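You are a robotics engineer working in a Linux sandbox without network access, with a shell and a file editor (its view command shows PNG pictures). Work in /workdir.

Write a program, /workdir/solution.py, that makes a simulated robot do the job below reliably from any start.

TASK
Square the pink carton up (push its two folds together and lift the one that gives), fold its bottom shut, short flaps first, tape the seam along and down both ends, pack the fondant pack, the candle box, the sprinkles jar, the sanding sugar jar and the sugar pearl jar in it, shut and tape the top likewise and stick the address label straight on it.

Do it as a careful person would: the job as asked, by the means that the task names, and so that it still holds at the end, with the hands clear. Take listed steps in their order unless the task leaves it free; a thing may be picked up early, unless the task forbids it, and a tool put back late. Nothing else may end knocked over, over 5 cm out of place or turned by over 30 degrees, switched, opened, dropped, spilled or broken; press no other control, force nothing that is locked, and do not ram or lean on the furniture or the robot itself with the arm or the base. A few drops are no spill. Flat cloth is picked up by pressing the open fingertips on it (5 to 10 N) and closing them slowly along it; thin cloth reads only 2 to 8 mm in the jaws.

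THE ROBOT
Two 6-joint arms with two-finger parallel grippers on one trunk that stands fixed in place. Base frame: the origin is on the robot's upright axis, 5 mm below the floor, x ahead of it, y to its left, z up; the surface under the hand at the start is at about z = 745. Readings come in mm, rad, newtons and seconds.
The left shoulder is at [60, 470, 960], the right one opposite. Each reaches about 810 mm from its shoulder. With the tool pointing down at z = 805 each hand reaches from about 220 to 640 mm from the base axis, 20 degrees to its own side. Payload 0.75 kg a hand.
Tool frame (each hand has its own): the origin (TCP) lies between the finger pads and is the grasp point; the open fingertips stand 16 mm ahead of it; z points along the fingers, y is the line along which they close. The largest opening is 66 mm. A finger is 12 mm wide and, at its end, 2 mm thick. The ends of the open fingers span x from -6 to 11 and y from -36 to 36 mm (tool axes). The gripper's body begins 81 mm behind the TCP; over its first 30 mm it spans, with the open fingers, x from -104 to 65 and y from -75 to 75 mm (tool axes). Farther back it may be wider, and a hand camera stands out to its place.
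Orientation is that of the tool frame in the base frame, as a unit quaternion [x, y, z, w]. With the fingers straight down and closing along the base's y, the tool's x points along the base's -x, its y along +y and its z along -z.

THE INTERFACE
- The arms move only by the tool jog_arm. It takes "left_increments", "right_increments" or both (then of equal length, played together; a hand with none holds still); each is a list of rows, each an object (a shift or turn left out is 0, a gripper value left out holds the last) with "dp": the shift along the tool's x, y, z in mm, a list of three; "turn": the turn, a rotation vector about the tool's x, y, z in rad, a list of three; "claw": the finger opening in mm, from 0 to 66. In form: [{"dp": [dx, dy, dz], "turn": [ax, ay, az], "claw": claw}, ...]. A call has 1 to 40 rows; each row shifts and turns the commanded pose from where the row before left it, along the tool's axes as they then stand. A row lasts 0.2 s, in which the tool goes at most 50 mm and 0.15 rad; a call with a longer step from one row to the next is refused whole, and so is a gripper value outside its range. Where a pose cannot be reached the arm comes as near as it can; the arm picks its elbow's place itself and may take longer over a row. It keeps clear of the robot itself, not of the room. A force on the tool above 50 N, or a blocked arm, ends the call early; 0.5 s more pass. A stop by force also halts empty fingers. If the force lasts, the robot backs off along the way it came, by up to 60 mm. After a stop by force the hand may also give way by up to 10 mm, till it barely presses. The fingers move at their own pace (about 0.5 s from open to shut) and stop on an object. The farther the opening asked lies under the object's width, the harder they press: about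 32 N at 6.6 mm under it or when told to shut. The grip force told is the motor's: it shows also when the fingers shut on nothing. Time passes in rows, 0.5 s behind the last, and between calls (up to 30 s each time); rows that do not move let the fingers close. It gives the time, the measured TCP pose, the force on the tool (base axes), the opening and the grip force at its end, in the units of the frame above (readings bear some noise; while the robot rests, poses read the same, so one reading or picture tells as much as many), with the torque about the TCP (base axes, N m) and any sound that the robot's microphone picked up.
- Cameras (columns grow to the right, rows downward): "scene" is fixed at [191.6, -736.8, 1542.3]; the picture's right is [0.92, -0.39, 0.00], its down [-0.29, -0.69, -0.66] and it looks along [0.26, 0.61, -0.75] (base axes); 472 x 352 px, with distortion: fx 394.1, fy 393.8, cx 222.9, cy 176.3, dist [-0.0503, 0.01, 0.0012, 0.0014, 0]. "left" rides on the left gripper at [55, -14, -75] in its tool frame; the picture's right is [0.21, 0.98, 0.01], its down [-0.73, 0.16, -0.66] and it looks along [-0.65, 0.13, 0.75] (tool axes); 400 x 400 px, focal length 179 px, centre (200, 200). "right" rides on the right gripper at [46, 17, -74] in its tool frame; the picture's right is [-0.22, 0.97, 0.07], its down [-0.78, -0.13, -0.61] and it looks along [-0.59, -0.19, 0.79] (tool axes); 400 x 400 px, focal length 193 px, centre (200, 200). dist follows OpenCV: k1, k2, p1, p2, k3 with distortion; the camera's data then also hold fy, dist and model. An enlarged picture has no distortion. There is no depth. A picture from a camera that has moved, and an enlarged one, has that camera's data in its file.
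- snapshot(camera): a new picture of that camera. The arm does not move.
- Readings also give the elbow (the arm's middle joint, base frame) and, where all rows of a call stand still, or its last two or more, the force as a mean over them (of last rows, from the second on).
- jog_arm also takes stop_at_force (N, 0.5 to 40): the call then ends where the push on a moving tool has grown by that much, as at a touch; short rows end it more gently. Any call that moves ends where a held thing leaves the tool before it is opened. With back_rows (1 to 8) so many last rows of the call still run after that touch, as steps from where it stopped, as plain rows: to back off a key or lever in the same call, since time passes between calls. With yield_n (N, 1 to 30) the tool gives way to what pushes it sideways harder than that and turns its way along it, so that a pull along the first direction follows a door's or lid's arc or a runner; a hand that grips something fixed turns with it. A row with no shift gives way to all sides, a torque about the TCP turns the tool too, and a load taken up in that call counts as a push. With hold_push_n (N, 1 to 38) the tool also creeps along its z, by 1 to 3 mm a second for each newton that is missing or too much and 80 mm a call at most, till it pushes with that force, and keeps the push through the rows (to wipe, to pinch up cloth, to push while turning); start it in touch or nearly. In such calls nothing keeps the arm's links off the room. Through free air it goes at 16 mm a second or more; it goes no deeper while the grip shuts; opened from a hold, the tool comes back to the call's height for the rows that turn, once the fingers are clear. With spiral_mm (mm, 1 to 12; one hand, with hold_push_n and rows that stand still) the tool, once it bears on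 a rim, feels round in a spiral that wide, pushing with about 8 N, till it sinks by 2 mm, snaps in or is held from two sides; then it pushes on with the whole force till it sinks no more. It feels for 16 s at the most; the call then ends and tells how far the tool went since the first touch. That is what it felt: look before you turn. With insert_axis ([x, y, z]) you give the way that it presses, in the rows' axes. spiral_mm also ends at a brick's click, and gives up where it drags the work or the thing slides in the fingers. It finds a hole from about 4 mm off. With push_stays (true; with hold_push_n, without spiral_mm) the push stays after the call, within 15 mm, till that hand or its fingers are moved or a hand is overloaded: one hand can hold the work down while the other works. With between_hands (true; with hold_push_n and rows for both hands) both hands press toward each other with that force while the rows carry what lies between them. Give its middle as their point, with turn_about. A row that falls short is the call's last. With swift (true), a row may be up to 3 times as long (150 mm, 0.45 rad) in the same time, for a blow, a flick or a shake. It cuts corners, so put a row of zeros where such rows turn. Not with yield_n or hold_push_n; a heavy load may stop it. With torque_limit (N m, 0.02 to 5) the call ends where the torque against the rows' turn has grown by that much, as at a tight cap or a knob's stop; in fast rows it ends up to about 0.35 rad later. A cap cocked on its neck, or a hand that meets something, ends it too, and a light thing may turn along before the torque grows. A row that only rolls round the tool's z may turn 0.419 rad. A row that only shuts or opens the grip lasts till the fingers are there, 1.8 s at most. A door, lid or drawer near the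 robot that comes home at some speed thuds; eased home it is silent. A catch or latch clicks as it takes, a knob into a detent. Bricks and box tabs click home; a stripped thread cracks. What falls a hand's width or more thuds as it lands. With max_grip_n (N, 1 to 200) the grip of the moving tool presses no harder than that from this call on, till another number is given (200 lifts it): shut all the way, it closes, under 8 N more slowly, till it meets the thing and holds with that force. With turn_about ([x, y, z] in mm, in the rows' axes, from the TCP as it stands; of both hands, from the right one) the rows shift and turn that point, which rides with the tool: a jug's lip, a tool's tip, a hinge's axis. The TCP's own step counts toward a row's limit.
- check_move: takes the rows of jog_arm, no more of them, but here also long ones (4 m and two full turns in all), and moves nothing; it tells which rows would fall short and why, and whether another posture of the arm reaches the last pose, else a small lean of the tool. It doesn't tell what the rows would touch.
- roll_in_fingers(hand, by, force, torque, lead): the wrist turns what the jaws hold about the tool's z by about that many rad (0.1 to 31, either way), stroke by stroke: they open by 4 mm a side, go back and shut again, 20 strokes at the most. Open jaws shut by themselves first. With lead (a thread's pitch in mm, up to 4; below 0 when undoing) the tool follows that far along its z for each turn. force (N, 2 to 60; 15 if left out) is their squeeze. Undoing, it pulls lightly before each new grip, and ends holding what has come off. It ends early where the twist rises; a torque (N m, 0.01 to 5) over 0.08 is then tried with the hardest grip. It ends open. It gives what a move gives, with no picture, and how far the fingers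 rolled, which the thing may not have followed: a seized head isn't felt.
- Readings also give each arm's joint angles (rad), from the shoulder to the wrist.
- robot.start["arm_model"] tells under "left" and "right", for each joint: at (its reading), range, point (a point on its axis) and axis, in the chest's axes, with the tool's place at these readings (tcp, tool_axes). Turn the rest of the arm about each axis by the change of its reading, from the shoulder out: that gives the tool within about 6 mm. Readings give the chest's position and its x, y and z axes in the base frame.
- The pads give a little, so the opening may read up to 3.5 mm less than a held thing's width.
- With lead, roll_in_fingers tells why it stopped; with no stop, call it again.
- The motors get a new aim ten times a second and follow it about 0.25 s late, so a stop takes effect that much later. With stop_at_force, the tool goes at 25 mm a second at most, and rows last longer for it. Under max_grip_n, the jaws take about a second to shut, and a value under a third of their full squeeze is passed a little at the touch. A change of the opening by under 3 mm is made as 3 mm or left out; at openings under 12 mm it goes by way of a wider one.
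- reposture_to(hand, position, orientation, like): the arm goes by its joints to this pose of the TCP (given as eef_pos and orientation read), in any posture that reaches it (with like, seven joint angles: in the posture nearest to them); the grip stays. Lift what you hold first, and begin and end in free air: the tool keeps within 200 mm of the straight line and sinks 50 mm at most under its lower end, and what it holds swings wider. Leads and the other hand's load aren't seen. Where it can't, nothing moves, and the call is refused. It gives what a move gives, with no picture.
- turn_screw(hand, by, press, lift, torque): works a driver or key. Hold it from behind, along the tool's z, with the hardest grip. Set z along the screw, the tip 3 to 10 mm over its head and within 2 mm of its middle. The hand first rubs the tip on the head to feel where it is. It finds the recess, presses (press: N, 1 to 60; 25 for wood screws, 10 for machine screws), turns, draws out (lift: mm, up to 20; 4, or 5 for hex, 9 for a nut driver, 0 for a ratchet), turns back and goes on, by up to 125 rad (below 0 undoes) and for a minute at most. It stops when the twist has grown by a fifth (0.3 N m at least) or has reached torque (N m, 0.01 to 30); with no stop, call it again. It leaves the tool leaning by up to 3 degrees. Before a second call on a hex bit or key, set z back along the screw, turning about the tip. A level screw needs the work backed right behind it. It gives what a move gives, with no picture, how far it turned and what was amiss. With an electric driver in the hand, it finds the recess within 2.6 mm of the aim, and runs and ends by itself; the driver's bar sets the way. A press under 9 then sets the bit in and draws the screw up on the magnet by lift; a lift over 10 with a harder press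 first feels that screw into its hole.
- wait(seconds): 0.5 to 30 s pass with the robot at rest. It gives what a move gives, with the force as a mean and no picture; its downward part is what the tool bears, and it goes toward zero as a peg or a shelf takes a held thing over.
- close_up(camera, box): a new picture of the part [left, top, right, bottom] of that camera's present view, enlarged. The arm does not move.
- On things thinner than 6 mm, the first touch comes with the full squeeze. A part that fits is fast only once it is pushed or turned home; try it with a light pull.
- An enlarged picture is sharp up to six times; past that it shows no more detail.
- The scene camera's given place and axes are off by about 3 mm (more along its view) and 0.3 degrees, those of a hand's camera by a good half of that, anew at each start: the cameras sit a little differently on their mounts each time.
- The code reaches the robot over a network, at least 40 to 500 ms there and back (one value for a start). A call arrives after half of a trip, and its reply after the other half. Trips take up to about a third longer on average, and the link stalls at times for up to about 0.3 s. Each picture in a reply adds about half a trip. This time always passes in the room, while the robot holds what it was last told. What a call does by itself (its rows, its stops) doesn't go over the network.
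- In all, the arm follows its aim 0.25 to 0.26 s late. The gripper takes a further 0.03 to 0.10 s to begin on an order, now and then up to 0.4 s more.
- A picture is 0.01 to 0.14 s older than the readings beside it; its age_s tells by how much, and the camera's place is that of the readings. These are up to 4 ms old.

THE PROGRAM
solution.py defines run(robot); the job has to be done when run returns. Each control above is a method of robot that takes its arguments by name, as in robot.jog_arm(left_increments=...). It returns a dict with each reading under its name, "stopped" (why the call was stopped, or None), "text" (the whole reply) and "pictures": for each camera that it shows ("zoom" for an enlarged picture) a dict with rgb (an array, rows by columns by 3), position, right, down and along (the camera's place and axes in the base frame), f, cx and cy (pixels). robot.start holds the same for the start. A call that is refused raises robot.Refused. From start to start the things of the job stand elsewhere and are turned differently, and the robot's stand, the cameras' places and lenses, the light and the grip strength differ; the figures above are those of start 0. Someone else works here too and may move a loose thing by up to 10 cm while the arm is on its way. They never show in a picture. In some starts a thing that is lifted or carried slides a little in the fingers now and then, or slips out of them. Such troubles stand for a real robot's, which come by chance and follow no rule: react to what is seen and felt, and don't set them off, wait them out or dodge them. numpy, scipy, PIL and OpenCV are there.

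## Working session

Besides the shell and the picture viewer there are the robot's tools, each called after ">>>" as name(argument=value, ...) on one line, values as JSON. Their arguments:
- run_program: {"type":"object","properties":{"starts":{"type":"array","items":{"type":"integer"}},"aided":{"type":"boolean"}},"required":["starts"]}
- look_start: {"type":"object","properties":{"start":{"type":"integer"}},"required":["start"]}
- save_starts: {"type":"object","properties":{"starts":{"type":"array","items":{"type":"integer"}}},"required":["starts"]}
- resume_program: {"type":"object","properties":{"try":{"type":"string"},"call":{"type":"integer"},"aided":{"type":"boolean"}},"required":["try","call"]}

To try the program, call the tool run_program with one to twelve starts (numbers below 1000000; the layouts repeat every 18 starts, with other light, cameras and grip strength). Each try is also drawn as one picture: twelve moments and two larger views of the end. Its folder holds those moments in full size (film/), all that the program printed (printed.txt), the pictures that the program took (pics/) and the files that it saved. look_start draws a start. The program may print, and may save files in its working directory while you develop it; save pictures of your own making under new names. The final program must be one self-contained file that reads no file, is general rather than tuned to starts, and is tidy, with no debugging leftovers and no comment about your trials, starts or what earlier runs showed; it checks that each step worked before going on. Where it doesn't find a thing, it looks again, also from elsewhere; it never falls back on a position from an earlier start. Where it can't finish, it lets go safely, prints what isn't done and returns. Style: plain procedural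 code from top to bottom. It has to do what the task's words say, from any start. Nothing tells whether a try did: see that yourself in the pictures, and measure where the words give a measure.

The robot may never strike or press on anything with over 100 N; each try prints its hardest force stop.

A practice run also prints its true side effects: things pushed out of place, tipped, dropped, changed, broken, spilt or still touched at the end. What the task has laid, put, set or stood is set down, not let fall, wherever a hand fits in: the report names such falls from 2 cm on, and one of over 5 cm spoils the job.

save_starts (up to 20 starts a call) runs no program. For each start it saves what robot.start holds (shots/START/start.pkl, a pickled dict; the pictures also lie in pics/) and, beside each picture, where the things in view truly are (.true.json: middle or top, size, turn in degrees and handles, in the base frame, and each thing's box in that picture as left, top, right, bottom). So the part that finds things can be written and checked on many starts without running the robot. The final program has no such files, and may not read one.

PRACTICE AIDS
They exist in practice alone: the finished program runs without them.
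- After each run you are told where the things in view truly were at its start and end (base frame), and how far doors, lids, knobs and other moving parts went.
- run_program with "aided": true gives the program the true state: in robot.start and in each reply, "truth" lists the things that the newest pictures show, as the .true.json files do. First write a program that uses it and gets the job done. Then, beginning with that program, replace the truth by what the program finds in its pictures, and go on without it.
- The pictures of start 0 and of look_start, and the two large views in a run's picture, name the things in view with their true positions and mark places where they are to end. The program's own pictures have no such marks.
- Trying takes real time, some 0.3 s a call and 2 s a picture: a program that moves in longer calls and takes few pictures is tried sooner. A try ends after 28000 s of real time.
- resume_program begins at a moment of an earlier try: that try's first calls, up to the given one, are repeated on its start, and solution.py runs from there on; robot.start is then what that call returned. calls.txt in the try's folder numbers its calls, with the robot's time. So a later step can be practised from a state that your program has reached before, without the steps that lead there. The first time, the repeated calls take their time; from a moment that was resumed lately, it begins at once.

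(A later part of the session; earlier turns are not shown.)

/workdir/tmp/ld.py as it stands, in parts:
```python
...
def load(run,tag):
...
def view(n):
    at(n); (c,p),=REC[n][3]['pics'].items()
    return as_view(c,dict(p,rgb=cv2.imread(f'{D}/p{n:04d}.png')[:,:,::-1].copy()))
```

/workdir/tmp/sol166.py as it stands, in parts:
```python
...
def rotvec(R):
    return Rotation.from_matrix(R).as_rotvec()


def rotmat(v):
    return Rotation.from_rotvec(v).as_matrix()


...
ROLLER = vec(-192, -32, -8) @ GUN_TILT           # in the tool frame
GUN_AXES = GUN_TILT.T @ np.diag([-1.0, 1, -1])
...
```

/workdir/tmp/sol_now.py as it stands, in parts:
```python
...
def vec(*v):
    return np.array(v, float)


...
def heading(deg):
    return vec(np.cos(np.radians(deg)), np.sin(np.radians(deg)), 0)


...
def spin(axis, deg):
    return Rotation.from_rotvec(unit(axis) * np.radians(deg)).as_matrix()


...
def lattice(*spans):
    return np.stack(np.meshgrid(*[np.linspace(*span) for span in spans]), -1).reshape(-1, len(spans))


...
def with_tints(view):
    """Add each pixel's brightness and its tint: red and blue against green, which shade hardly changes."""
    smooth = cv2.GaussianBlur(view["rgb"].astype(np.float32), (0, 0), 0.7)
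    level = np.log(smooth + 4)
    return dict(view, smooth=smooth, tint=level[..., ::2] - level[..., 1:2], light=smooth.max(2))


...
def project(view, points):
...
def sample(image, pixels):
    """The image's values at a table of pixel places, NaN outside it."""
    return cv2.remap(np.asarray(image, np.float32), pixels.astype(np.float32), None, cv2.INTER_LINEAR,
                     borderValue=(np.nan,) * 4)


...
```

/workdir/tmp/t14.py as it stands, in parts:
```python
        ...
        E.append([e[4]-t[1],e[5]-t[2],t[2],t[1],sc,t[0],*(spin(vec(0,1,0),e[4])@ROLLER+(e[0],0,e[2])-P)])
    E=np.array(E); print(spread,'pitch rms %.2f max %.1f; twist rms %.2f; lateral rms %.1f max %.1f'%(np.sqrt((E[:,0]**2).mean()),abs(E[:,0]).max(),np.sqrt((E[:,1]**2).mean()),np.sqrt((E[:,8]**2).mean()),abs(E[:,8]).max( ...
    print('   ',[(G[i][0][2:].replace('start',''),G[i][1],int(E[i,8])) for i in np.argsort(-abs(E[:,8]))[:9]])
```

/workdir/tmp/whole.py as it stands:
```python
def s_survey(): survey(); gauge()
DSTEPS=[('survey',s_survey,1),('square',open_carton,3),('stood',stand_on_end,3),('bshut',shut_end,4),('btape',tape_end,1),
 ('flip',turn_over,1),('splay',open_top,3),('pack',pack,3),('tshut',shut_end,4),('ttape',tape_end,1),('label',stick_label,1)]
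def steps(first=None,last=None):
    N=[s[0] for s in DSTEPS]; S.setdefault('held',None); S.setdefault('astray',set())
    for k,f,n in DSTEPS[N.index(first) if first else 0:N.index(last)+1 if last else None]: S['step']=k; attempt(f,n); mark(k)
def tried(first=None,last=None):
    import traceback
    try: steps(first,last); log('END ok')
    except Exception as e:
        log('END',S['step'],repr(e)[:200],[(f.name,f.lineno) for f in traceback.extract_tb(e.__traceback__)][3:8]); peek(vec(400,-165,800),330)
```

```bash
cd /workdir && cat tmp/ends.py tmp/tails.py; python3 tmp/ends.py 166; ls -la tmp/a.png
```

```text
import cv2,numpy as np,glob,sys
ims=[]
for d in sorted(glob.glob(f'/workdir/runs/{sys.argv[1]}_start*')):
    f=sorted(glob.glob(d+'/film/*'))[-1]; a=cv2.imread(f)[110:370,150:450]
    z=cv2.resize(cv2.imread(sorted(glob.glob(d+'/pics/*zoom.png'))[-1]),(260,260))
    im=np.hstack([a,z]); cv2.putText(im,d[-3:],(3,16),0,.6,(0,255,0),2); ims.append(im)
ims+=[ims[0]*0]*(-len(ims)%3)
cv2.imwrite('/workdir/tmp/a.png',np.vstack([np.hstack(ims[i:i+3]) for i in range(0,len(ims),3)]))
import cv2,numpy as np,glob,sys,json
rows=[]
for d in sorted(glob.glob(f'/workdir/runs/{sys.argv[1]}_start*')):
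    fs=sorted(glob.glob(d+'/pics/*.png'),key=lambda f:int(f.split('/')[-1].split('_')[0])); k=[(int(f.split('/')[-1].split('_')[0]),f.split('_')[-1][0]) for f in fs]
    ims=[]
    for i in range(60,len(k)-1):
        if k[i-1][1]=='s' and k[i][1]=='r' and k[i+1][1]=='r' and k[i+1][0]-k[i][0]<=4 and k[i][0]-k[i-1][0]<=4: ims+=[cv2.resize(cv2.imread(fs[j])[20:280,60:340],(215,200)) for j in (i,i+1)]
    n=len(ims); ims=(ims[:2]+ims[-2:] if n>=4 else ims+[np.zeros((200,215,3),np.uint8)]*(4-n))
    im=np.hstack(ims); cv2.putText(im,f'{d[-3:]} n{n//2}',(3,16),0,.6,(0,255,0),2); rows.append(im)
rows+=[rows[0]*0]*(len(rows)%2)
cv2.imwrite('/workdir/tmp/a.png',np.vstack([np.hstack(rows[i:i+2]) for i in range(0,len(rows),2)]))
-rw-r--r-- 1 agent agent 2029308 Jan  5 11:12 tmp/a.pngTraceback (most recent call last):
  File "/workdir/tmp/ends.py", line 5, in <module>
    z=cv2.resize(cv2.imread(sorted(glob.glob(d+'/pics/*zoom.png'))[-1]),(260,260))
                            ~~~~~~~~~~~~~~~~~~~~~~~~~~~~~~~~~~~~~~^^^^
IndexError: list index out of range
```

View /workdir/tmp/a.png

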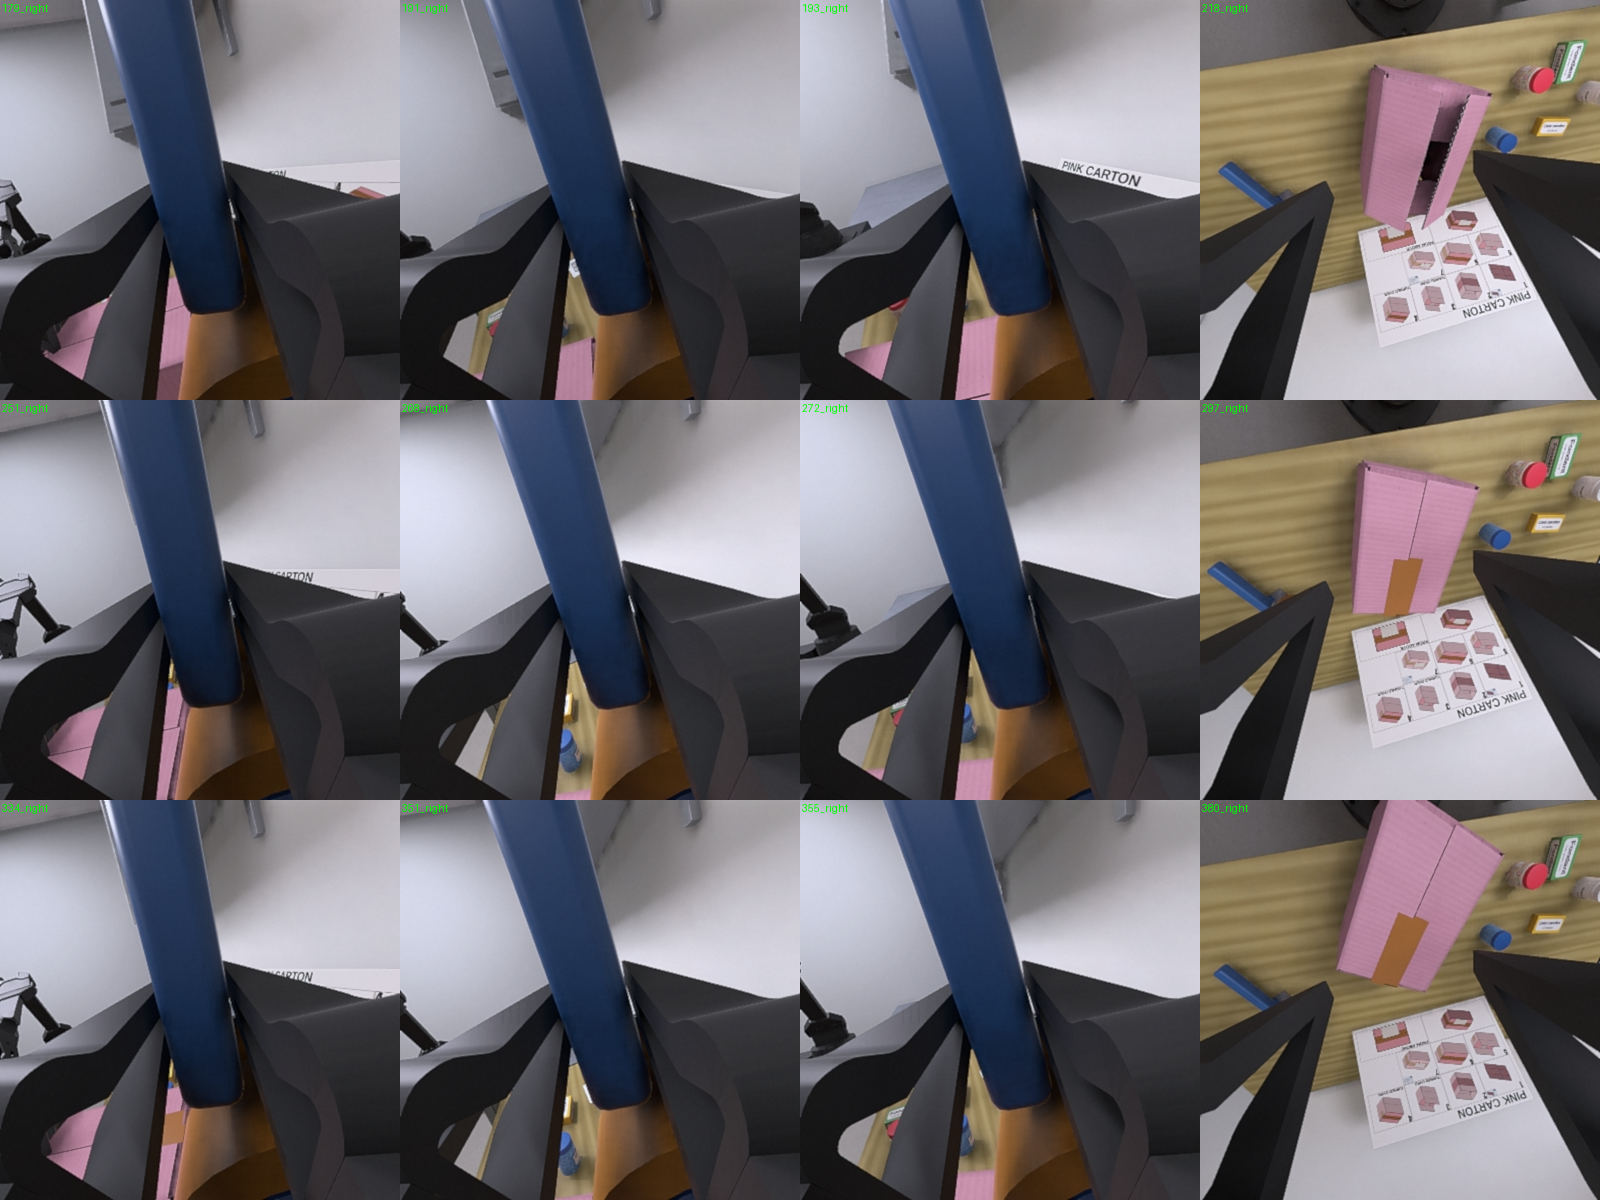

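```bash
cd /workdir && sed -i "s#sorted(glob.glob(d+'/pics/\*zoom.png'))\[-1\]#(sorted(glob.glob(d+'/pics/*zoom.png')) or [f])[-1]#" tmp/ends.py && python3 tmp/ends.py 166 && cp tmp/a.png tmp/b.png && python3 tmp/tails.py 166; ls -la tmp/a.png tmp/b.png
```

```text
-rw-r--r-- 1 agent agent 2723188 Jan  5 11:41 tmp/a.png
-rw-r--r-- 1 agent agent 2435057 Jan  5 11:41 tmp/b.png
```

View /workdir/tmp/b.png

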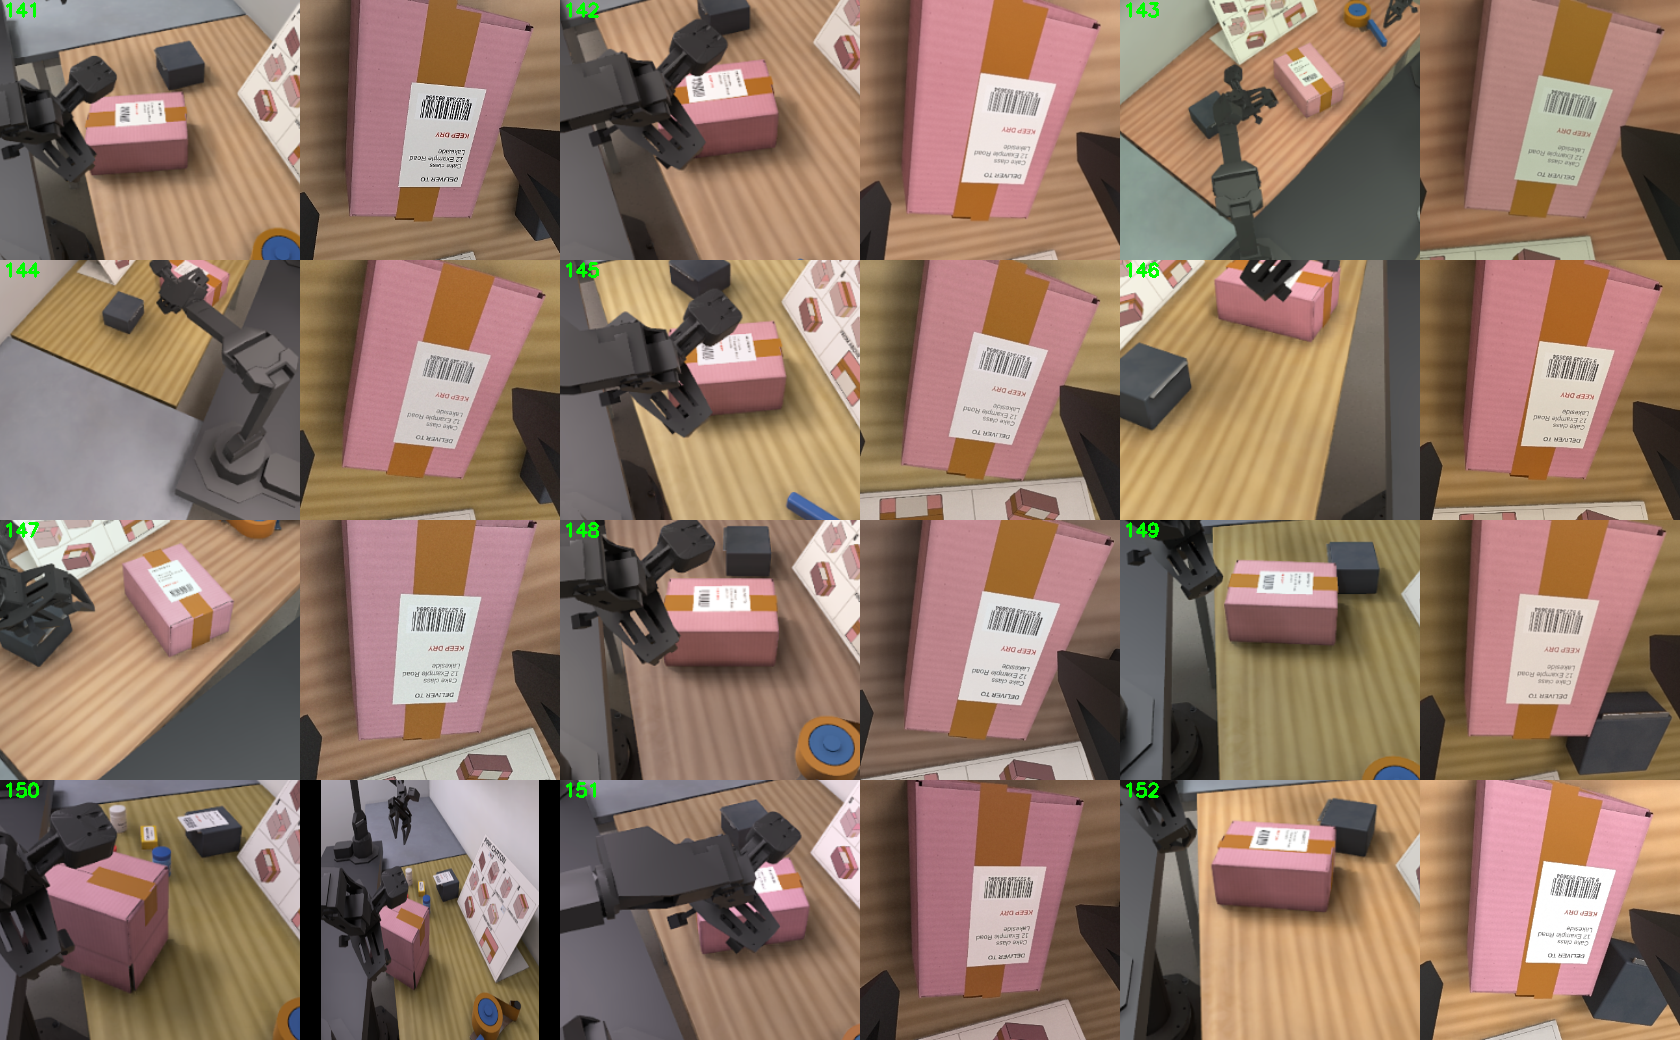

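View /workdir/tmp/a.png

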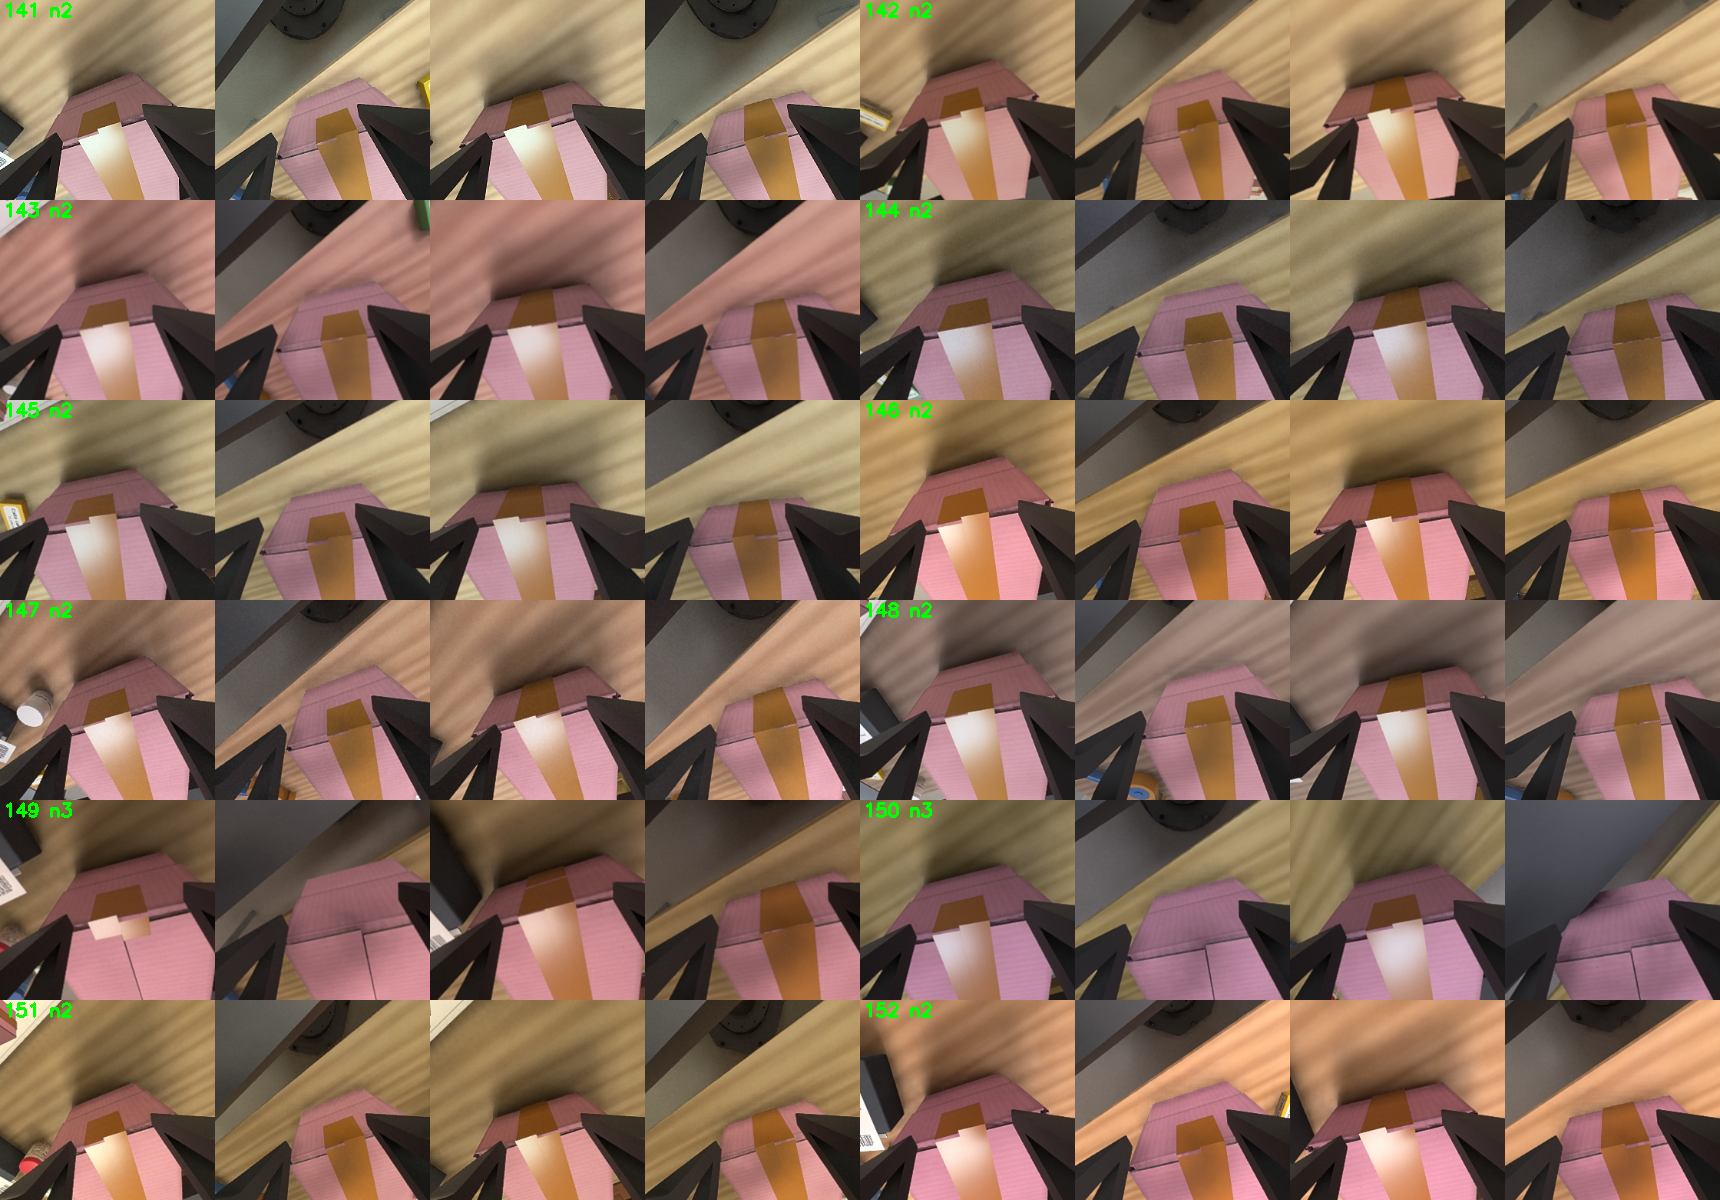

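```bash
cd /workdir && cat tmp/ld.py && cat all.sh && cat src/see.py && grep -n "def true_gun" -A22 src/dev.py && grep -n "def rp" -A22 src/dev.py; nproc
```

```text
import os,sys,glob; os.chdir('/tmp')
exec(open('/workdir/solution.py').read())
log=print
def load(run,tag):
    global D,REC
    D=min(glob.glob(f'/workdir/runs/{run}*'),key=len); n,st,tr=pickle.load(open(f'{D}/state_{tag}.pkl','rb')); S.update(st); TR.clear(); TR.update(tr)
    S['robot']=type('R',(),{'n':n}); REC={}
    with open(D+'/rec.pkl','rb') as f:
        while True:
            try: r=pickle.load(f)
            except EOFError: break
            REC[r[0]]=r
def at(n):
    k=max(k for k in REC if k<=n and 'left_eef_pos' in REC[k][3]); S['reading']=REC[k][3]; S['robot'].n=n
    for k in sorted(REC):
        if k<=n:
            for t in REC[k][3].get('truth') or []: t['n']=k; TR[t['name'].replace('pink carton ','')]=t
def view(n):
    at(n); (c,p),=REC[n][3]['pics'].items()
    return as_view(c,dict(p,rgb=cv2.imread(f'{D}/p{n:04d}.png')[:,:,::-1].copy()))
#!/bin/bash
(cat /workdir/tmp/whole.py; cat) | /workdir/mk.sh base room see survey things carton goods flaps open tape flip label run


# ---------------------------------------------------------------- pictures

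def with_tints(view):
    """Add each pixel's brightness and its tint: red and blue against green, which shade hardly changes."""
    smooth = cv2.GaussianBlur(view["rgb"].astype(np.float32), (0, 0), 0.7)
    level = np.log(smooth + 4)
    return dict(view, smooth=smooth, tint=level[..., ::2] - level[..., 1:2], light=smooth.max(2))


def as_view(camera, picture):
    """A picture with its camera's place; a hand's camera is noted by its place on the hand and the arm's joints."""
    view = dict(camera=camera, rgb=picture["rgb"], f=picture["f"], fy=picture.get("fy", picture["f"]),
                cx=picture["cx"] - 0.5, cy=picture["cy"] - 0.5, dist=picture.get("dist"))
    p, R = np.array(picture["position"], float), np.column_stack([picture[key] for key in ("right", "down", "along")])
    if camera in HANDS:
        tcp, axes = read_pose(camera)
        p, R, view["q"] = axes.T @ (p + S["base"][camera] - tcp), axes.T @ R, joints(camera) - S["offset"][camera]
    return placed(with_tints(dict(view, mount=(p, R))))


def placed(view):
    """The view with its camera put where the calibration says that it is."""
    camera = view["camera"]
    p, R = view["mount"][0] + S["mount"][camera][:3], rotmat(S["mount"][camera][3:]) @ view["mount"][1]
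    if camera in HANDS:
        tcp, axes = arm_points(camera, view["q"] + S["offset"][camera])[2:]
        p, R = tcp + axes @ p, axes @ R
    return dict(view, eye=p, axes=R)


def snap(camera):
    return as_view(camera, S["robot"].snapshot(camera=camera)["pictures"][camera])


def enlarged(view, p, half):
    """A new picture of the part of a view that shows what lies within `half` of the point p, in that view's colours."""
    size = np.flip(view["light"].shape)
    reach = int(np.clip(half * view["f"] / np.linalg.norm(p - view["eye"]), 35, 150))
    u, v = np.clip(project(view, p), reach, size - reach).astype(int).tolist()
    picture = S["robot"].close_up(camera=view["camera"], box=[u - reach, v - reach, u + reach, v + reach])["pictures"]["zoom"]
    gain = view["rgb"][v - reach:v + reach, u - reach:u + reach].mean((0, 1)) / picture["rgb"].mean((0, 1))
    return as_view(view["camera"], dict(picture, rgb=picture["rgb"] * gain))


def project(view, points):
    d = (points - view["eye"]) @ view["axes"]
    x, y = np.moveaxis(np.clip(d[..., :2] / np.maximum(d[..., 2:], 1), -20, 20), -1, 0)
    if view["dist"] is not None:
        k1, k2, p1, p2, k3 = view["dist"]
        r = np.minimum(x * x + y * y, 1.5)
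        gain = 1 + r * (k1 + r * (k2 + r * k3))
        x, y = x * gain + 2 * p1 * x * y + p2 * (r + 2 * x * x), y * gain + p1 * (r + 2 * y * y) + 2 * p2 * x * y
    return np.stack([view["cx"] + view["f"] * x, view["cy"] + view["fy"] * y], -1)


def sample(image, pixels):
    """The image's values at a table of pixel places, NaN outside it."""
    return cv2.remap(np.asarray(image, np.float32), pixels.astype(np.float32), None, cv2.INTER_LINEAR,
                     borderValue=(np.nan,) * 4)


def looking(p, target, roll):
    """A way point from which a hand's camera sees the target in the part of its picture that the fingers leave free."""
    line = target - p
    return way(p, aim(line, x=spin(line, roll) @ vec(-1, 0, -1)) @ spin(vec(0, 1, 0), 18), 66)


def likeness(view, tint, spread):
    """For each pixel, how like its tint is to the one given: from 0 to 1."""
    return np.exp(-0.5 * (((view["tint"] - tint) / spread) ** 2).sum(2)).astype(np.float32)


def swollen(mask, pixels):
    return cv2.dilate(mask.astype(np.uint8), np.ones((2 * pixels + 1,) * 2, np.uint8)) > 0


def blackish(view):
    """Where the picture shows broad, nearly black things such as the robot itself."""
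    return swollen(~swollen(view["light"] > 88, 4), 7)


def pink(view, shade=0.0):
    """How pink each pixel is; card that stands in its own shade looks redder by `shade`."""
    return np.where(blackish(view), np.nan, likeness(view, S["pink"][view["camera"]] + (shade, 0), (0.12 + shade, 0.08)))


# ---------------------------------------------------------------- fitting shapes to pictures

def rims(faces):
    """Points along the edges of four-cornered faces."""
    t = np.linspace(0.06, 0.94, 8)[:, None]
    return faces[:, :, None] * (1 - t) + np.roll(faces, -1, 1)[:, :, None] * t


def covered(view, faces):
    """The pixels that the faces cover."""
    mask = np.zeros(view["light"].shape, np.uint8)
    for ring in project(view, np.concatenate([faces[:, :, None], rims(faces)], 2)):
        cv2.fillPoly(mask, [np.round(ring.reshape(-1, 2) * 8).astype(np.int32)], 1, shift=3)
    return mask


def agreement(views, maps, faces):
    """How much the maps show inside the faces' outline, and how much just outside it."""
    inside, around = [[0]], [[0]]
    for view, shown in zip(views, maps):
        mask, slack = covered(view, faces) > 0, 2 + int(2 * view["f"] / np.linalg.norm(rims(faces) - view["eye"], axis=-1).min())
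        inside.append(shown[mask])
        around.append(shown[swollen(mask, slack + 4) & ~swollen(mask, slack)].round())
    return np.nanmean(np.concatenate(inside)), np.nanmean(np.concatenate(around))


def outline(view, faces, shown, reach):
    """Seek the faces' outline in the map `shown`, up to `reach` pixels from where it is expected.

    Gives which of the points along the edges were found, where, and the outline's normals there."""
    pixels = project(view, rims(faces))
    along = np.gradient(pixels, axis=2)
    normal = along[..., ::-1] * (1, -1) / np.maximum(np.linalg.norm(along, axis=-1, keepdims=True), 1e-6)
    inward = project(view, 0.95 * rims(faces) + 0.05 * faces.mean(1)[:, None, None]) - pixels
    normal = (normal * np.where((normal * inward).sum(-1, keepdims=True) > 0, -1, 1)).reshape(-1, 1, 2)
    pixels = pixels.reshape(-1, 1, 2)
    free = sample(covered(view, faces), pixels + normal * vec(2.5, 4)[:, None]).sum(1) < 0.3
    side = int(4 + reach * 0.6)
    steps = 0.5 * np.arange(-2 * reach - side, 2 * reach + side + 1)
    profile = sample(shown, pixels + normal * steps[:, None])
    means = np.lib.stride_tricks.sliding_window_view(profile, side, 1).mean(2)
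    drop = np.nan_to_num(means[:, :-side - 1] - means[:, side + 1:])
    best = (drop * (1 - 0.3 * (steps[side:-side] / reach) ** 2)).argmax(1)
    found = np.flatnonzero(free & (drop[np.arange(len(best)), best] > 0.5))
    if not len(found):
        return found, np.zeros((0, 2)), np.zeros((0, 2))
    at, normal = pixels[found] + normal[found] * steps[side + best[found], None, None], normal[found]
    for _ in range(2):
        colours = np.nan_to_num(sample(view["smooth"], at + normal * np.linspace(-3, 3, 13)[:, None])) + 1
        inside, outside = colours[:, :2].mean(1), colours[:, -2:].mean(1)
        own = inside - outside * ((inside * outside).sum(1) / (outside * outside).sum(1))[:, None]
        share = np.einsum("nkc,nc->nk", colours[:, 2:-2], own) / ((own * own).sum(1, keepdims=True) + 1)
        at = at + normal * 0.5 * (np.clip(share, 0, 1) - 0.5).sum(1)[:, None, None]
    return found, at[:, 0], normal[:, 0]


def fit(scene, x, spread, maps, reaches):
    """Adjust the numbers x till the outlines of scene(x), a list of views and faces, lie on those in the maps.

    `spread` tells how far each number may be off at first. Gives the numbers, and how far they may still be off."""
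    first, spread = np.array(x, float), np.array(spread, float)
    change = np.zeros(len(first))
    for reach in reaches:
        edges = [outline(view, faces, shown, reach) for (view, faces), shown in zip(scene(first + spread * change), maps)]

        def misses(trial):
            return [((project(view, rims(faces).reshape(-1, 3)[found]) - at) * normal).sum(1)
                    for (view, faces), (found, at, normal) in zip(scene(first + spread * trial), edges)]

        miss, step = np.concatenate(misses(change)), np.zeros(len(first))
        J = np.column_stack([(np.concatenate(misses(change + nudge)) - miss) / 1e-3 for nudge in 1e-3 * np.eye(len(first))])
        for scale in reach * vec(1, 0.5, 0.3, 0.25, 0.25):
            weight = 1 / (scale ** 2 + (miss + J @ step) ** 2) / 3
            certainty = J.T @ (weight[:, None] * J) + np.eye(len(first))
            step = -np.linalg.solve(certainty, J.T @ (weight * miss) + change)
        change += step
    return first + spread * change, spread * np.sqrt(np.diag(np.linalg.inv(certainty)))
100:def true_gun():
101-    """roller middle and gun axes in the right tool's frame"""
102-    g=TR['blue tape gun']; p,R=pose('right'); H=vec(*g['handles'][0]); G0=R@spin(vec(0,1,0),-10)@np.diag([-1.,1,-1])
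103-    def f(r):
104-        G=rotmat(r)@G0
105-        return np.r_[H+G@vec(92.9,16.6,0)-g['centre'],wrap(bearing(G[:,0])-g['yaw'])*np.hypot(*G[:2,0]),np.degrees(np.arccos(G[2,2]))-g['tilt'],.5*(np.abs(G[2])@g['size']-np.diff(g['foot_top_z'])),r]
106-    G=rotmat(least_squares(f,vec(.01,.01,0)).x)@G0
107-    return R.T@(H+S['gauge']+G@vec(232,-33.5,0)-p),R.T@G
108-def gunrep(C,a,m):
109-    P,G=true_gun(); p,R=pose('right'); log('   roller',np.array([a,m,UP])@(p+R@P-C),'in hand',(P-ROLLER).round(),np.degrees(rotvec(G@np.diag([-1.,1,-1]))),'lean %.1f'%np.degrees(np.arctan2((R@G)[:,0]@a,-(R@G)[2,0])),'skew %.1f cant %.1f'%(np.degrees((R@G)[:,2]@a),np.degrees((R@G)[2,2])))
110-def gauge():
111-    """shift from the true frame to the program's, by the flat carton"""
112-    O,F,th=true_carton(); S['gauge']=vec(*S['flat'][:2],S['table']+3)-O-75*F[:,0]; log('gauge',S['gauge'])
113-TN={'fondant pack':'fondant pack','candle box':'candle box','red jar':'sprinkles jar','blue jar':'sanding sugar jar','white jar':'sugar pearl jar','label':'address label','gun':'blue tape gun'}
114-def seen_log(k,n,score,doubt,agree):
115-    if 'gauge' not in S or TN.get(k) not in TR: return
116-    t=TR[TN[k]]; c=vec(*(t['handles'][0] if k=='gun' else t['centre']))+S['gauge']
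117-    log(f"[{S['robot'].n}] seen {k}",n[:3].round(),'err',np.r_[n[:2]-c[:2],0 if 'jar' in k else wrap(n[2]-t['yaw']-90*(k=='label'),180)],f'sc {score:.2f}',doubt[:2],agree)
118-def carton_log(shape,n,views,inside,around,agree):
119-    e=''
120-    try:
121-        O,F,th=true_carton(); c={'lying_faces':O,'standing_faces':frame()[0]}.get(shape.__name__,O+75*F[:,0])+S['gauge']
122-        e=np.r_[n[:2]-c[:2],wrap(n[2]-bearing(F[:,0]),180)],round(th)
149:def rp(box):
150-    C,a,m=box; Mz=pose('right')[1][:,2]@moment('right'); peek(C,240)
151-    if not PEEK: return log('[%d] Mz %.2f'%(S['robot'].n,Mz))
152-    if 'blue tape gun' in TR and 'gauge' in S: C1,a1,m1=frame(); _LOG.write('Mz %.2f moved %s'%(Mz,(np.array([a,m])@(C1+S['gauge']-C)).round())); gunrep(C1+S['gauge'],a1,m1)
153-def far_view(C=None):
154-    C,a,m=frame() if C is None else C; P=C+113*a-25*UP
155-    ws=[looking(C+s*a+k*m+z*UP,P,r) for s,k,z in ((200,-130,40),(180,-130,40),(160,-130,30),(150,-130,30)) for r in (0,30,-30,60,-60,90,-90)]
156-    travel(right=onto('right',next(w for w in ws if reaches('right',w)))); zoom('right',P,70)
157-
158-def inside_log(k,thing):
159-    t=TR.get(TN[k])
160-    if t and 'gauge' in S:
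161-        C,a,m=carton_box(); c=vec(*t['centre'])+S['gauge']
162-        log('   inside',k,'true',np.array([a,m,UP])@(c-C),'tilt',t['tilt'],'yaw',t['yaw'],'err',thing['centre']-c,'yaw',round(bearing(thing['axes'][:,0])),thing['size'].round())
163-def sabotage(seed,names,lo=0.55,hi=1.0):
164-    """let each of these things fall once, somewhere on its way into the carton"""
165-    global put
166-    real=put; rng=np.random.default_rng(seed); todo=list(names)
167-    def put(hand,name,places,R,height):
168-        if name in todo and hand=='right' and gaps(places[0][None],S['carton blocks'][:1])[0]<0:
169-            todo.remove(name); A=aloft(hand,*aimed(hand),height); B=aloft(hand,places[0],R,height); f=min(rng.uniform(lo,hi+.15),1)
170-            q=posture(hand,A)*(1-f)+posture(hand,B)*f
171-            travel(right=[A,way(q=q)]); move(right=[way(claw=66),way()]); log('SABOTAGE',name,round(f,2)); let_go(hand,66)
2
```

```bash
cd /workdir && cat mk.sh && echo "def run(robot): dev_begin(robot); tried()" | ./all.sh && cp solution.py tmp/devsol.py && cp tmp/sol166.py solution.py && sed -i "s#/workdir/solution.py#/workdir/tmp/devsol.py#" tmp/ld.py && cat > tmp/hg0.py <<'EOF'
exec(open('/workdir/tmp/ld.py').read())
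cases=pickle.load(open('/workdir/tmp/hgcases.pkl','rb'))
print(len(cases)); c=cases[0]
print(c[0],c[1],{k:(v.shape if hasattr(v,'shape') and v.size>9 else v) for k,v in c[2].items()},c[3:])
X=[]
for run,n,v,(P,G),pk,wd in cases:
    r=np.degrees(rotvec(G@GUN_AXES.T)); X.append(np.r_[P-rotmat(np.radians(r))@ROLLER,r])
X=np.array(X); np.set_printoptions(precision=1,suppress=True,linewidth=160)
print(np.percentile(X,[0,2,10,50,90,98,100],axis=0)); print(X.std(0)); print(np.corrcoef(X.T).round(2))
EOF
python3 tmp/hg0.py
```

```text
#!/bin/bash
# usage: mk.sh parts... < experiment
cd /workdir; cat > tmp/exp.py; (for p in "$@"; do cat src/$p.py; done; cat src/dev.py tmp/exp.py; cat <<'F'

_run=run
def run(robot):
    import traceback
    try: _run(robot)
    except Exception as e:
        log('EXC',repr(e)[:300],[(f.name,f.lineno) for f in traceback.extract_tb(e.__traceback__)][1:],traceback.extract_tb(e.__traceback__)[1].line[:80])
F
) > solution.py; python3 -m py_compile solution.py
296
130_start7 744 {'camera': 'right', 'rgb': (400, 400, 3), 'f': 181.0, 'fy': 181.0, 'cx': 199.5, 'cy': 199.5, 'dist': None, 'q': array([-0.1,  0.7,  1.6,  2. ,  1.6,  1. ]), 'mount': (array([ 50.8,  18.5, -74.7]), array([[-0.2, -0.7, -0.6],
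       [ 1. , -0.2, -0.1],
       [-0. , -0.6,  0.8]])), 'eye': array([ 51.3,  19.1, -73.7]), 'axes': array([[-0.2, -0.7, -0.6],
       [ 1. , -0.2, -0.1],
       [-0. , -0.6,  0.8]])} ((array([-176.8,  -32.1,  -68.8]), array([[-0.9, -0. ,  0.4],
       [-0. ,  1. , -0. ],
       [-0.4, -0. , -0.9]])), array([0.3, 0. ], dtype=float32), array([ 0.2, -0.3], dtype=float32))
[[-15.   -5.8  -6.   -8.9 -11.4  -9.6]
 [-11.9  -5.   -2.4  -5.1  -2.   -7.3]
 [ -6.9  -3.1  -1.   -2.3  -0.7  -3.1]
 [ -2.   -0.4   2.9  -0.    0.8  -0.6]
 [  0.4   3.2   6.6   2.2   7.8   0.6]
 [  1.5   4.3  10.5   3.3  11.9   1.5]
 [  2.5   5.1  27.3   4.2  18.8   4.9]]
[3.2 2.4 3.6 1.9 3.9 2. ]
[[ 1.  -0.1  0.2  0.2 -0.6  0. ]
 [-0.1  1.  -0.3  0.  -0.1  0.1]
 [ 0.2 -0.3  1.  -0.2 -0.1 -0.2]
 [ 0.2  0.  -0.2  1.  -0.5 -0. ]
 [-0.6 -0.1 -0.1 -0.5  1.  -0.2]
 [ 0.   0.1 -0.2 -0.  -0.2  1. ]]
```

```bash
cd /workdir && cat > tmp/hgl.py <<'EOF'
exec(open('/workdir/tmp/ld.py').read())
np.set_printoptions(precision=1,suppress=True,linewidth=160)
cases=pickle.load(open('/workdir/tmp/hgcases.pkl','rb'))
EDGES0 = ([((x, 10 * side, 11), (0, side, 0)) for x, side in lattice((-50, 45, 10), (-1, 1, 2))]
             + [((72.5, y, 11), (1, 0, 0)) for y in np.linspace(-6, 6, 8)]
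             + [((132, 27, 22) + 37.5 * heading(deg), heading(deg)) for deg in range(170, 340, 8)]
             + [((118, -25, z), (0, 1, 0)) for z in np.linspace(-10, 25, 8)])
def est0(view,edges=EDGES0,spread=vec(8, 1.5, 5, 1.5, 10, 5),seed=0):
    chance=np.random.default_rng(seed)
    points = ROLLER + (np.cumsum(edges, axis=1).reshape(-1, 3) - (232, -33.5, 0)) @ GUN_AXES.T
    best = chance.normal(size=(3000, 6))
    for step in np.maximum(12 * 0.82 ** np.arange(18), 2.5):
        trials = chance.choice(best, 3000) + 0.9 * chance.multivariate_normal(np.zeros(6), np.cov(best.T), 3000)
        shifts, turns = np.hsplit(trials * spread, 2)
        pixels = project(view, points @ rotmat(np.radians(-turns)) + shifts[:, None])
        at, warmer = pixels[:, ::2], pixels[:, 1::2] - pixels[:, ::2]
        warmer *= step / (np.linalg.norm(warmer, axis=2, keepdims=True) + 1e-6)
        warmth = cv2.GaussianBlur(view["tint"][..., 0] - view["tint"][..., 1], (0, 0), step / 2.5)
        scores = np.nansum(np.tanh((sample(warmth, at + warmer) - sample(warmth, at - warmer)) / 0.6), 1) - 0.15 * (trials ** 2).sum(1)
        best = trials[np.argsort(scores)[-100:]]
    return best.mean(0)*spread,scores.max()
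def rollerof(x): return spin(vec(0,1,0),x[4])@ROLLER+(x[0],0,x[2])
def truth(c):
    P,G=c[3]; r=np.degrees(rotvec(G@GUN_AXES.T)); return np.r_[P-rotmat(np.radians(r))@ROLLER,r]
def draw(c,xs,edges=EDGES0,k=1,gam=0.6):
    v=c[2]; im=cv2.resize(((v['rgb'][:,:,::-1]/255.)**gam*255).astype(np.uint8),None,fx=k,fy=k)
    pts=ROLLER+(np.array([e[0] for e in edges])-(232,-33.5,0))@GUN_AXES.T
    for x,col in zip(xs,((0,255,0),(0,0,255),(255,255,0))):
        for u in project(v,pts@rotmat(np.radians(x[3:])).T+x[:3]): cv2.circle(im,(int(u[0]*k),int(u[1]*k)),2,col,-1)
    cv2.putText(im,f'{c[0]} {c[1]}',(3,14),0,.5,(0,255,255),1)
    return im
def sheet(ims,cols=4):
    ims=ims+[ims[0]*0]*(-len(ims)%cols); cv2.imwrite('/workdir/tmp/a.png',np.vstack([np.hstack(ims[i:i+cols]) for i in range(0,len(ims),cols)]))
def stats(res):
    E=np.array([((rollerof(x)-c[3][0])@GUN_AXES)[:2] for c,(x,s) in zip(cases,res)])
    print('along',np.percentile(E[:,0],[0,2,10,50,90,98,100]),'across',np.percentile(E[:,1],[0,2,10,50,90,98,100]),'n>8',(np.abs(E[:,1])>8).sum(),'n>14',(np.abs(E[:,1])>14).sum(), 'rms %.2f'%np.sqrt((E[:,1]**2).mean()))
    return E
EOF
cat > tmp/hg1.py <<'EOF'
exec(open('/workdir/tmp/hgl.py').read())
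import time; t=time.time()
res=[est0(with_tints(c[2])) for c in cases]; print(time.time()-t)
pickle.dump(res,open('/workdir/tmp/hgres0.pkl','wb'))
E=stats(res); seen=set(); ims=[]
for i in np.argsort(-np.abs(E[:,1]))[:40]:
    c=cases[i]; print(i,c[0],c[1],E[i],res[i][0],round(res[i][1]),truth(c))
    if c[0].split('_')[1] not in seen and len(ims)<12: seen.add(c[0].split('_')[1]); ims.append(draw(c,[truth(c),res[i][0]]))
sheet(ims)
EOF
python3 tmp/hg1.py
```

```text
116.8167941570282
along [-8.8 -6.5 -5.3 -3.5 -1.   0.8  4.2] across [-32.2 -23.9 -11.7  -1.4   2.5   5.7  13.6] n>8 50 n>14 23 rms 7.47
180 148_start73 456 [ -3.3 -32.2] [ 0.3 -0.3  1.9  2.1  5.8 -9.5] 25 [-1.7 -0.6  6.2  1.9  4.4 -9.6]
205 148_start75 530 [ -5.4 -32. ] [-1.5  0.8  3.9  2.7  7.1 -8.8] 25 [-4.9 -0.7  6.5  3.6  5.3 -9. ]
184 148_start73 571 [ -4.6 -31.1] [-1.1 -0.1 -1.8  2.   3.  -9. ] 24 [-4.9  0.1  3.2  0.4  2.4 -9.6]
206 148_start75 533 [ -5.  -29.2] [-3.3  1.   4.3  1.7  7.  -8.5] 27 [-6.4 -0.6  6.3  1.5  6.1 -8.8]
176 148_start73 343 [ -3.9 -26.8] [-0.7 -0.7 -0.9  3.9  3.3 -7. ] 24 [-3.7 -0.8  3.3  2.5  2.1 -7.8]
200 148_start75 327 [ -4.3 -24.1] [-0.4  0.6  0.2  0.6  5.6 -6.7] 22 [-3.  -1.3  2.9  2.1  3.2 -7.3]
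202 148_start75 426 [ -7.3 -23.8] [ 4.6  0.9  2.4  0.7  3.9 -7.1] 21 [-1.4 -1.2  5.4  1.7  1.9 -7.3]
145 146_start64 262 [ -4.7 -23.7] [-0.6 -0.9  1.2  1.3  6.1 -5.8] 33 [-3.9  5.   2.3 -2.6  6.6 -6.7]
199 148_start75 324 [ -6.  -23.3] [ 1.9  0.3 -0.1  1.6  3.7 -6.7] 20 [-2.7 -1.4  2.3  1.4  2.4 -7.3]
203 148_start75 429 [ -5.9 -22.8] [ 3.5  0.5  2.7  1.7  3.6 -6.7] 23 [-1.1 -1.   5.4  2.1  2.1 -6.7]
149 146_start64 851 [ -4.4 -19.5] [ 0.1 -0.5  2.8  1.5  1.6 -5. ] 32 [-2.4  3.4  2.6  1.9  1.7 -4.4]
283 167_start150 176 [ -2.6 -18.9] [-7.3 -0.4  2.6 -0.8 10.4 -2.8] 20 [-5.1  4.7 -0.4  1.4  1.  -4. ]
121 144_start64 229 [ -6.7 -18.4] [ 2.2  0.5  0.4  2.   1.3 -3.9] 29 [-3.1  5.1  0.3  3.3  1.3 -2.9]
207 148_start75 536 [ -4.1 -17.2] [-3.4 -0.   4.6 -0.1 12.2 -5. ] 31 [-6.6 -0.3  8.3 -3.7 11.  -6.5]
284 167_start150 179 [ -1.9 -16.9] [-5.4 -0.   1.9 -0.1  7.3 -2.6] 21 [-4.1  3.9 -0.5  4.2  0.4 -2.5]
287 167_start150 274 [ -8.6 -16.8] [ 4.9 -1.2  5.7  0.8  1.8 -3.8] 22 [-1.8  3.7  4.2  2.9  1.2 -3.1]
163 147_start64 264 [ -3.4 -16.6] [-0.8 -1.9  4.   0.7  7.7 -4.4] 33 [-3.   3.6  4.3 -1.3  8.2 -4.5]
288 167_start150 277 [ -8.8 -16.6] [-5.2 -2.1  2.1  0.1  1.1 -4.5] 23 [-12.3   3.    0.8   1.9   0.7  -3.6]
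174 148_start73 236 [ -2.9 -16.5] [ 1.1 -0.6  1.6  2.2  2.6 -4.4] 27 [-1.2 -0.6  5.2  3.8  1.4 -4. ]
33 135_start10 223 [ -6.4 -16.2] [ 2.4 -0.9  0.7  1.4  5.3 -3.3] 28 [-2.8  4.5  1.2 -0.3  4.6 -3.8]
173 148_start73 233 [ -5.  -16.1] [ 3.8  0.6  0.1  0.7  3.3 -5.1] 25 [-1.2 -1.1  5.4  1.   1.8 -5.1]
11 131_start10 231 [ -6.3 -15.7] [ 3.2 -0.5 -0.   1.2  3.1 -3.1] 27 [-2.   4.1  0.6  0.3  2.2 -3.6]
109 144_start60 305 [ -5.8 -15. ] [ 3.  -0.5  4.1  1.3 -2.  -2.8] 27 [-1.7  3.7  4.5  0.2 -2.2 -3.5]
295 167_start150 502 [ 3.5 13.6] [-6.3 -2.7  0.3 -1.3  7.4  5.2] 20 [-5.2  3.1 -0.4 -5.5  2.1  3.3]
117 144_start63 198 [ -3.3 -13.3] [-0.3 -0.8  1.1  0.6  0.4 -3.4] 22 [-1.1  1.8 -1.5  0.6  1.1 -3.4]
279 159_start134 232 [ -4.2 -13.2] [ 1.8 -0.4 -0.9 -0.   7.4 -5. ] 32 [-1.2 -4.3  2.3  0.3  5.6 -5.4]
104 144_start60 187 [ -4.9 -13.1] [ 2.4 -0.8 -0.2  1.8  2.5 -2.4] 26 [-1.7  3.9  0.5  0.7  1.  -2.7]
147 146_start64 355 [ -2.2 -13. ] [-2.2 -1.2  2.5  0.1 10.6 -3.3] 35 [-4.3  4.2  3.9 -3.3 11.  -3.7]
292 167_start150 390 [ 4.2 12.4] [-5.2 -2.9  0.3 -1.4  6.1  4.6] 19 [-3.3  2.5 -1.8  0.1 -1.3  4.9]
151 146_start64 955 [ -2.2 -12.3] [-2.3 -1.4  1.8 -0.3 11.4 -3.3] 33 [-4.4  3.7  3.4 -4.3 11.6 -3.9]
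246 148_start86 200 [ -3.9 -12.1] [ 4.6 -0.5  2.5  1.3  1.8 -3.1] 29 [ 2.2  1.9  1.6  2.1  1.  -2.4]
285 167_start150 182 [ -1. -12.] [-5.6 -0.4  2.4 -0.1  7.2 -1.3] 21 [-4.1  3.7  0.1  2.8 -0.1 -1.5]
294 167_start150 499 [ 1.3 11.5] [-5.3 -2.6  0.3 -1.7  7.   4.9] 20 [-6.1  3.3 -0.8 -4.1  2.   3.2]
102 144_start57 666 [ -3.9 -11.4] [ 2.5 -0.5  2.2  1.3  1.1 -3.7] 35 [-0.6 -1.5  4.3 -0.6  0.9 -4.4]
153 146_start64 1041 [-1.  11.4] [-1.4 -1.7 -3.  -1.5  2.9  3.5] 31 [-5.8  2.1 -1.8 -0.6  2.4  4.1]
187 148_start73 1441 [ -4.6 -11.4] [ 2.6  0.2 -0.9  0.6  0.9 -3.5] 24 [-2.  -1.1  2.8  2.3  0.5 -3.1]
291 167_start150 387 [ 3.3 11.3] [-4.8 -2.9 -0.2 -0.3  4.3  4.6] 20 [-4.   2.8 -1.6 -1.7 -0.7  3.9]
67 142_start40 229 [ -2.7 -10.3] [-0.5 -1.6  4.9  1.   1.5 -2.9] 33 [-1.8  1.   4.2 -0.4  2.5 -3.1]
290 167_start150 384 [2.3 9.7] [-5.8 -3.   0.9 -1.8  7.1  4.4] 19 [-4.8  2.7 -1.3 -0.  -0.6  4. ]
119 144_start63 657 [-3.2 -9.5] [ 0.  -1.   1.5 -1.2  0.3 -2.6] 22 [-0.9  0.7 -1.3  0.6  0.8 -2.6]
```

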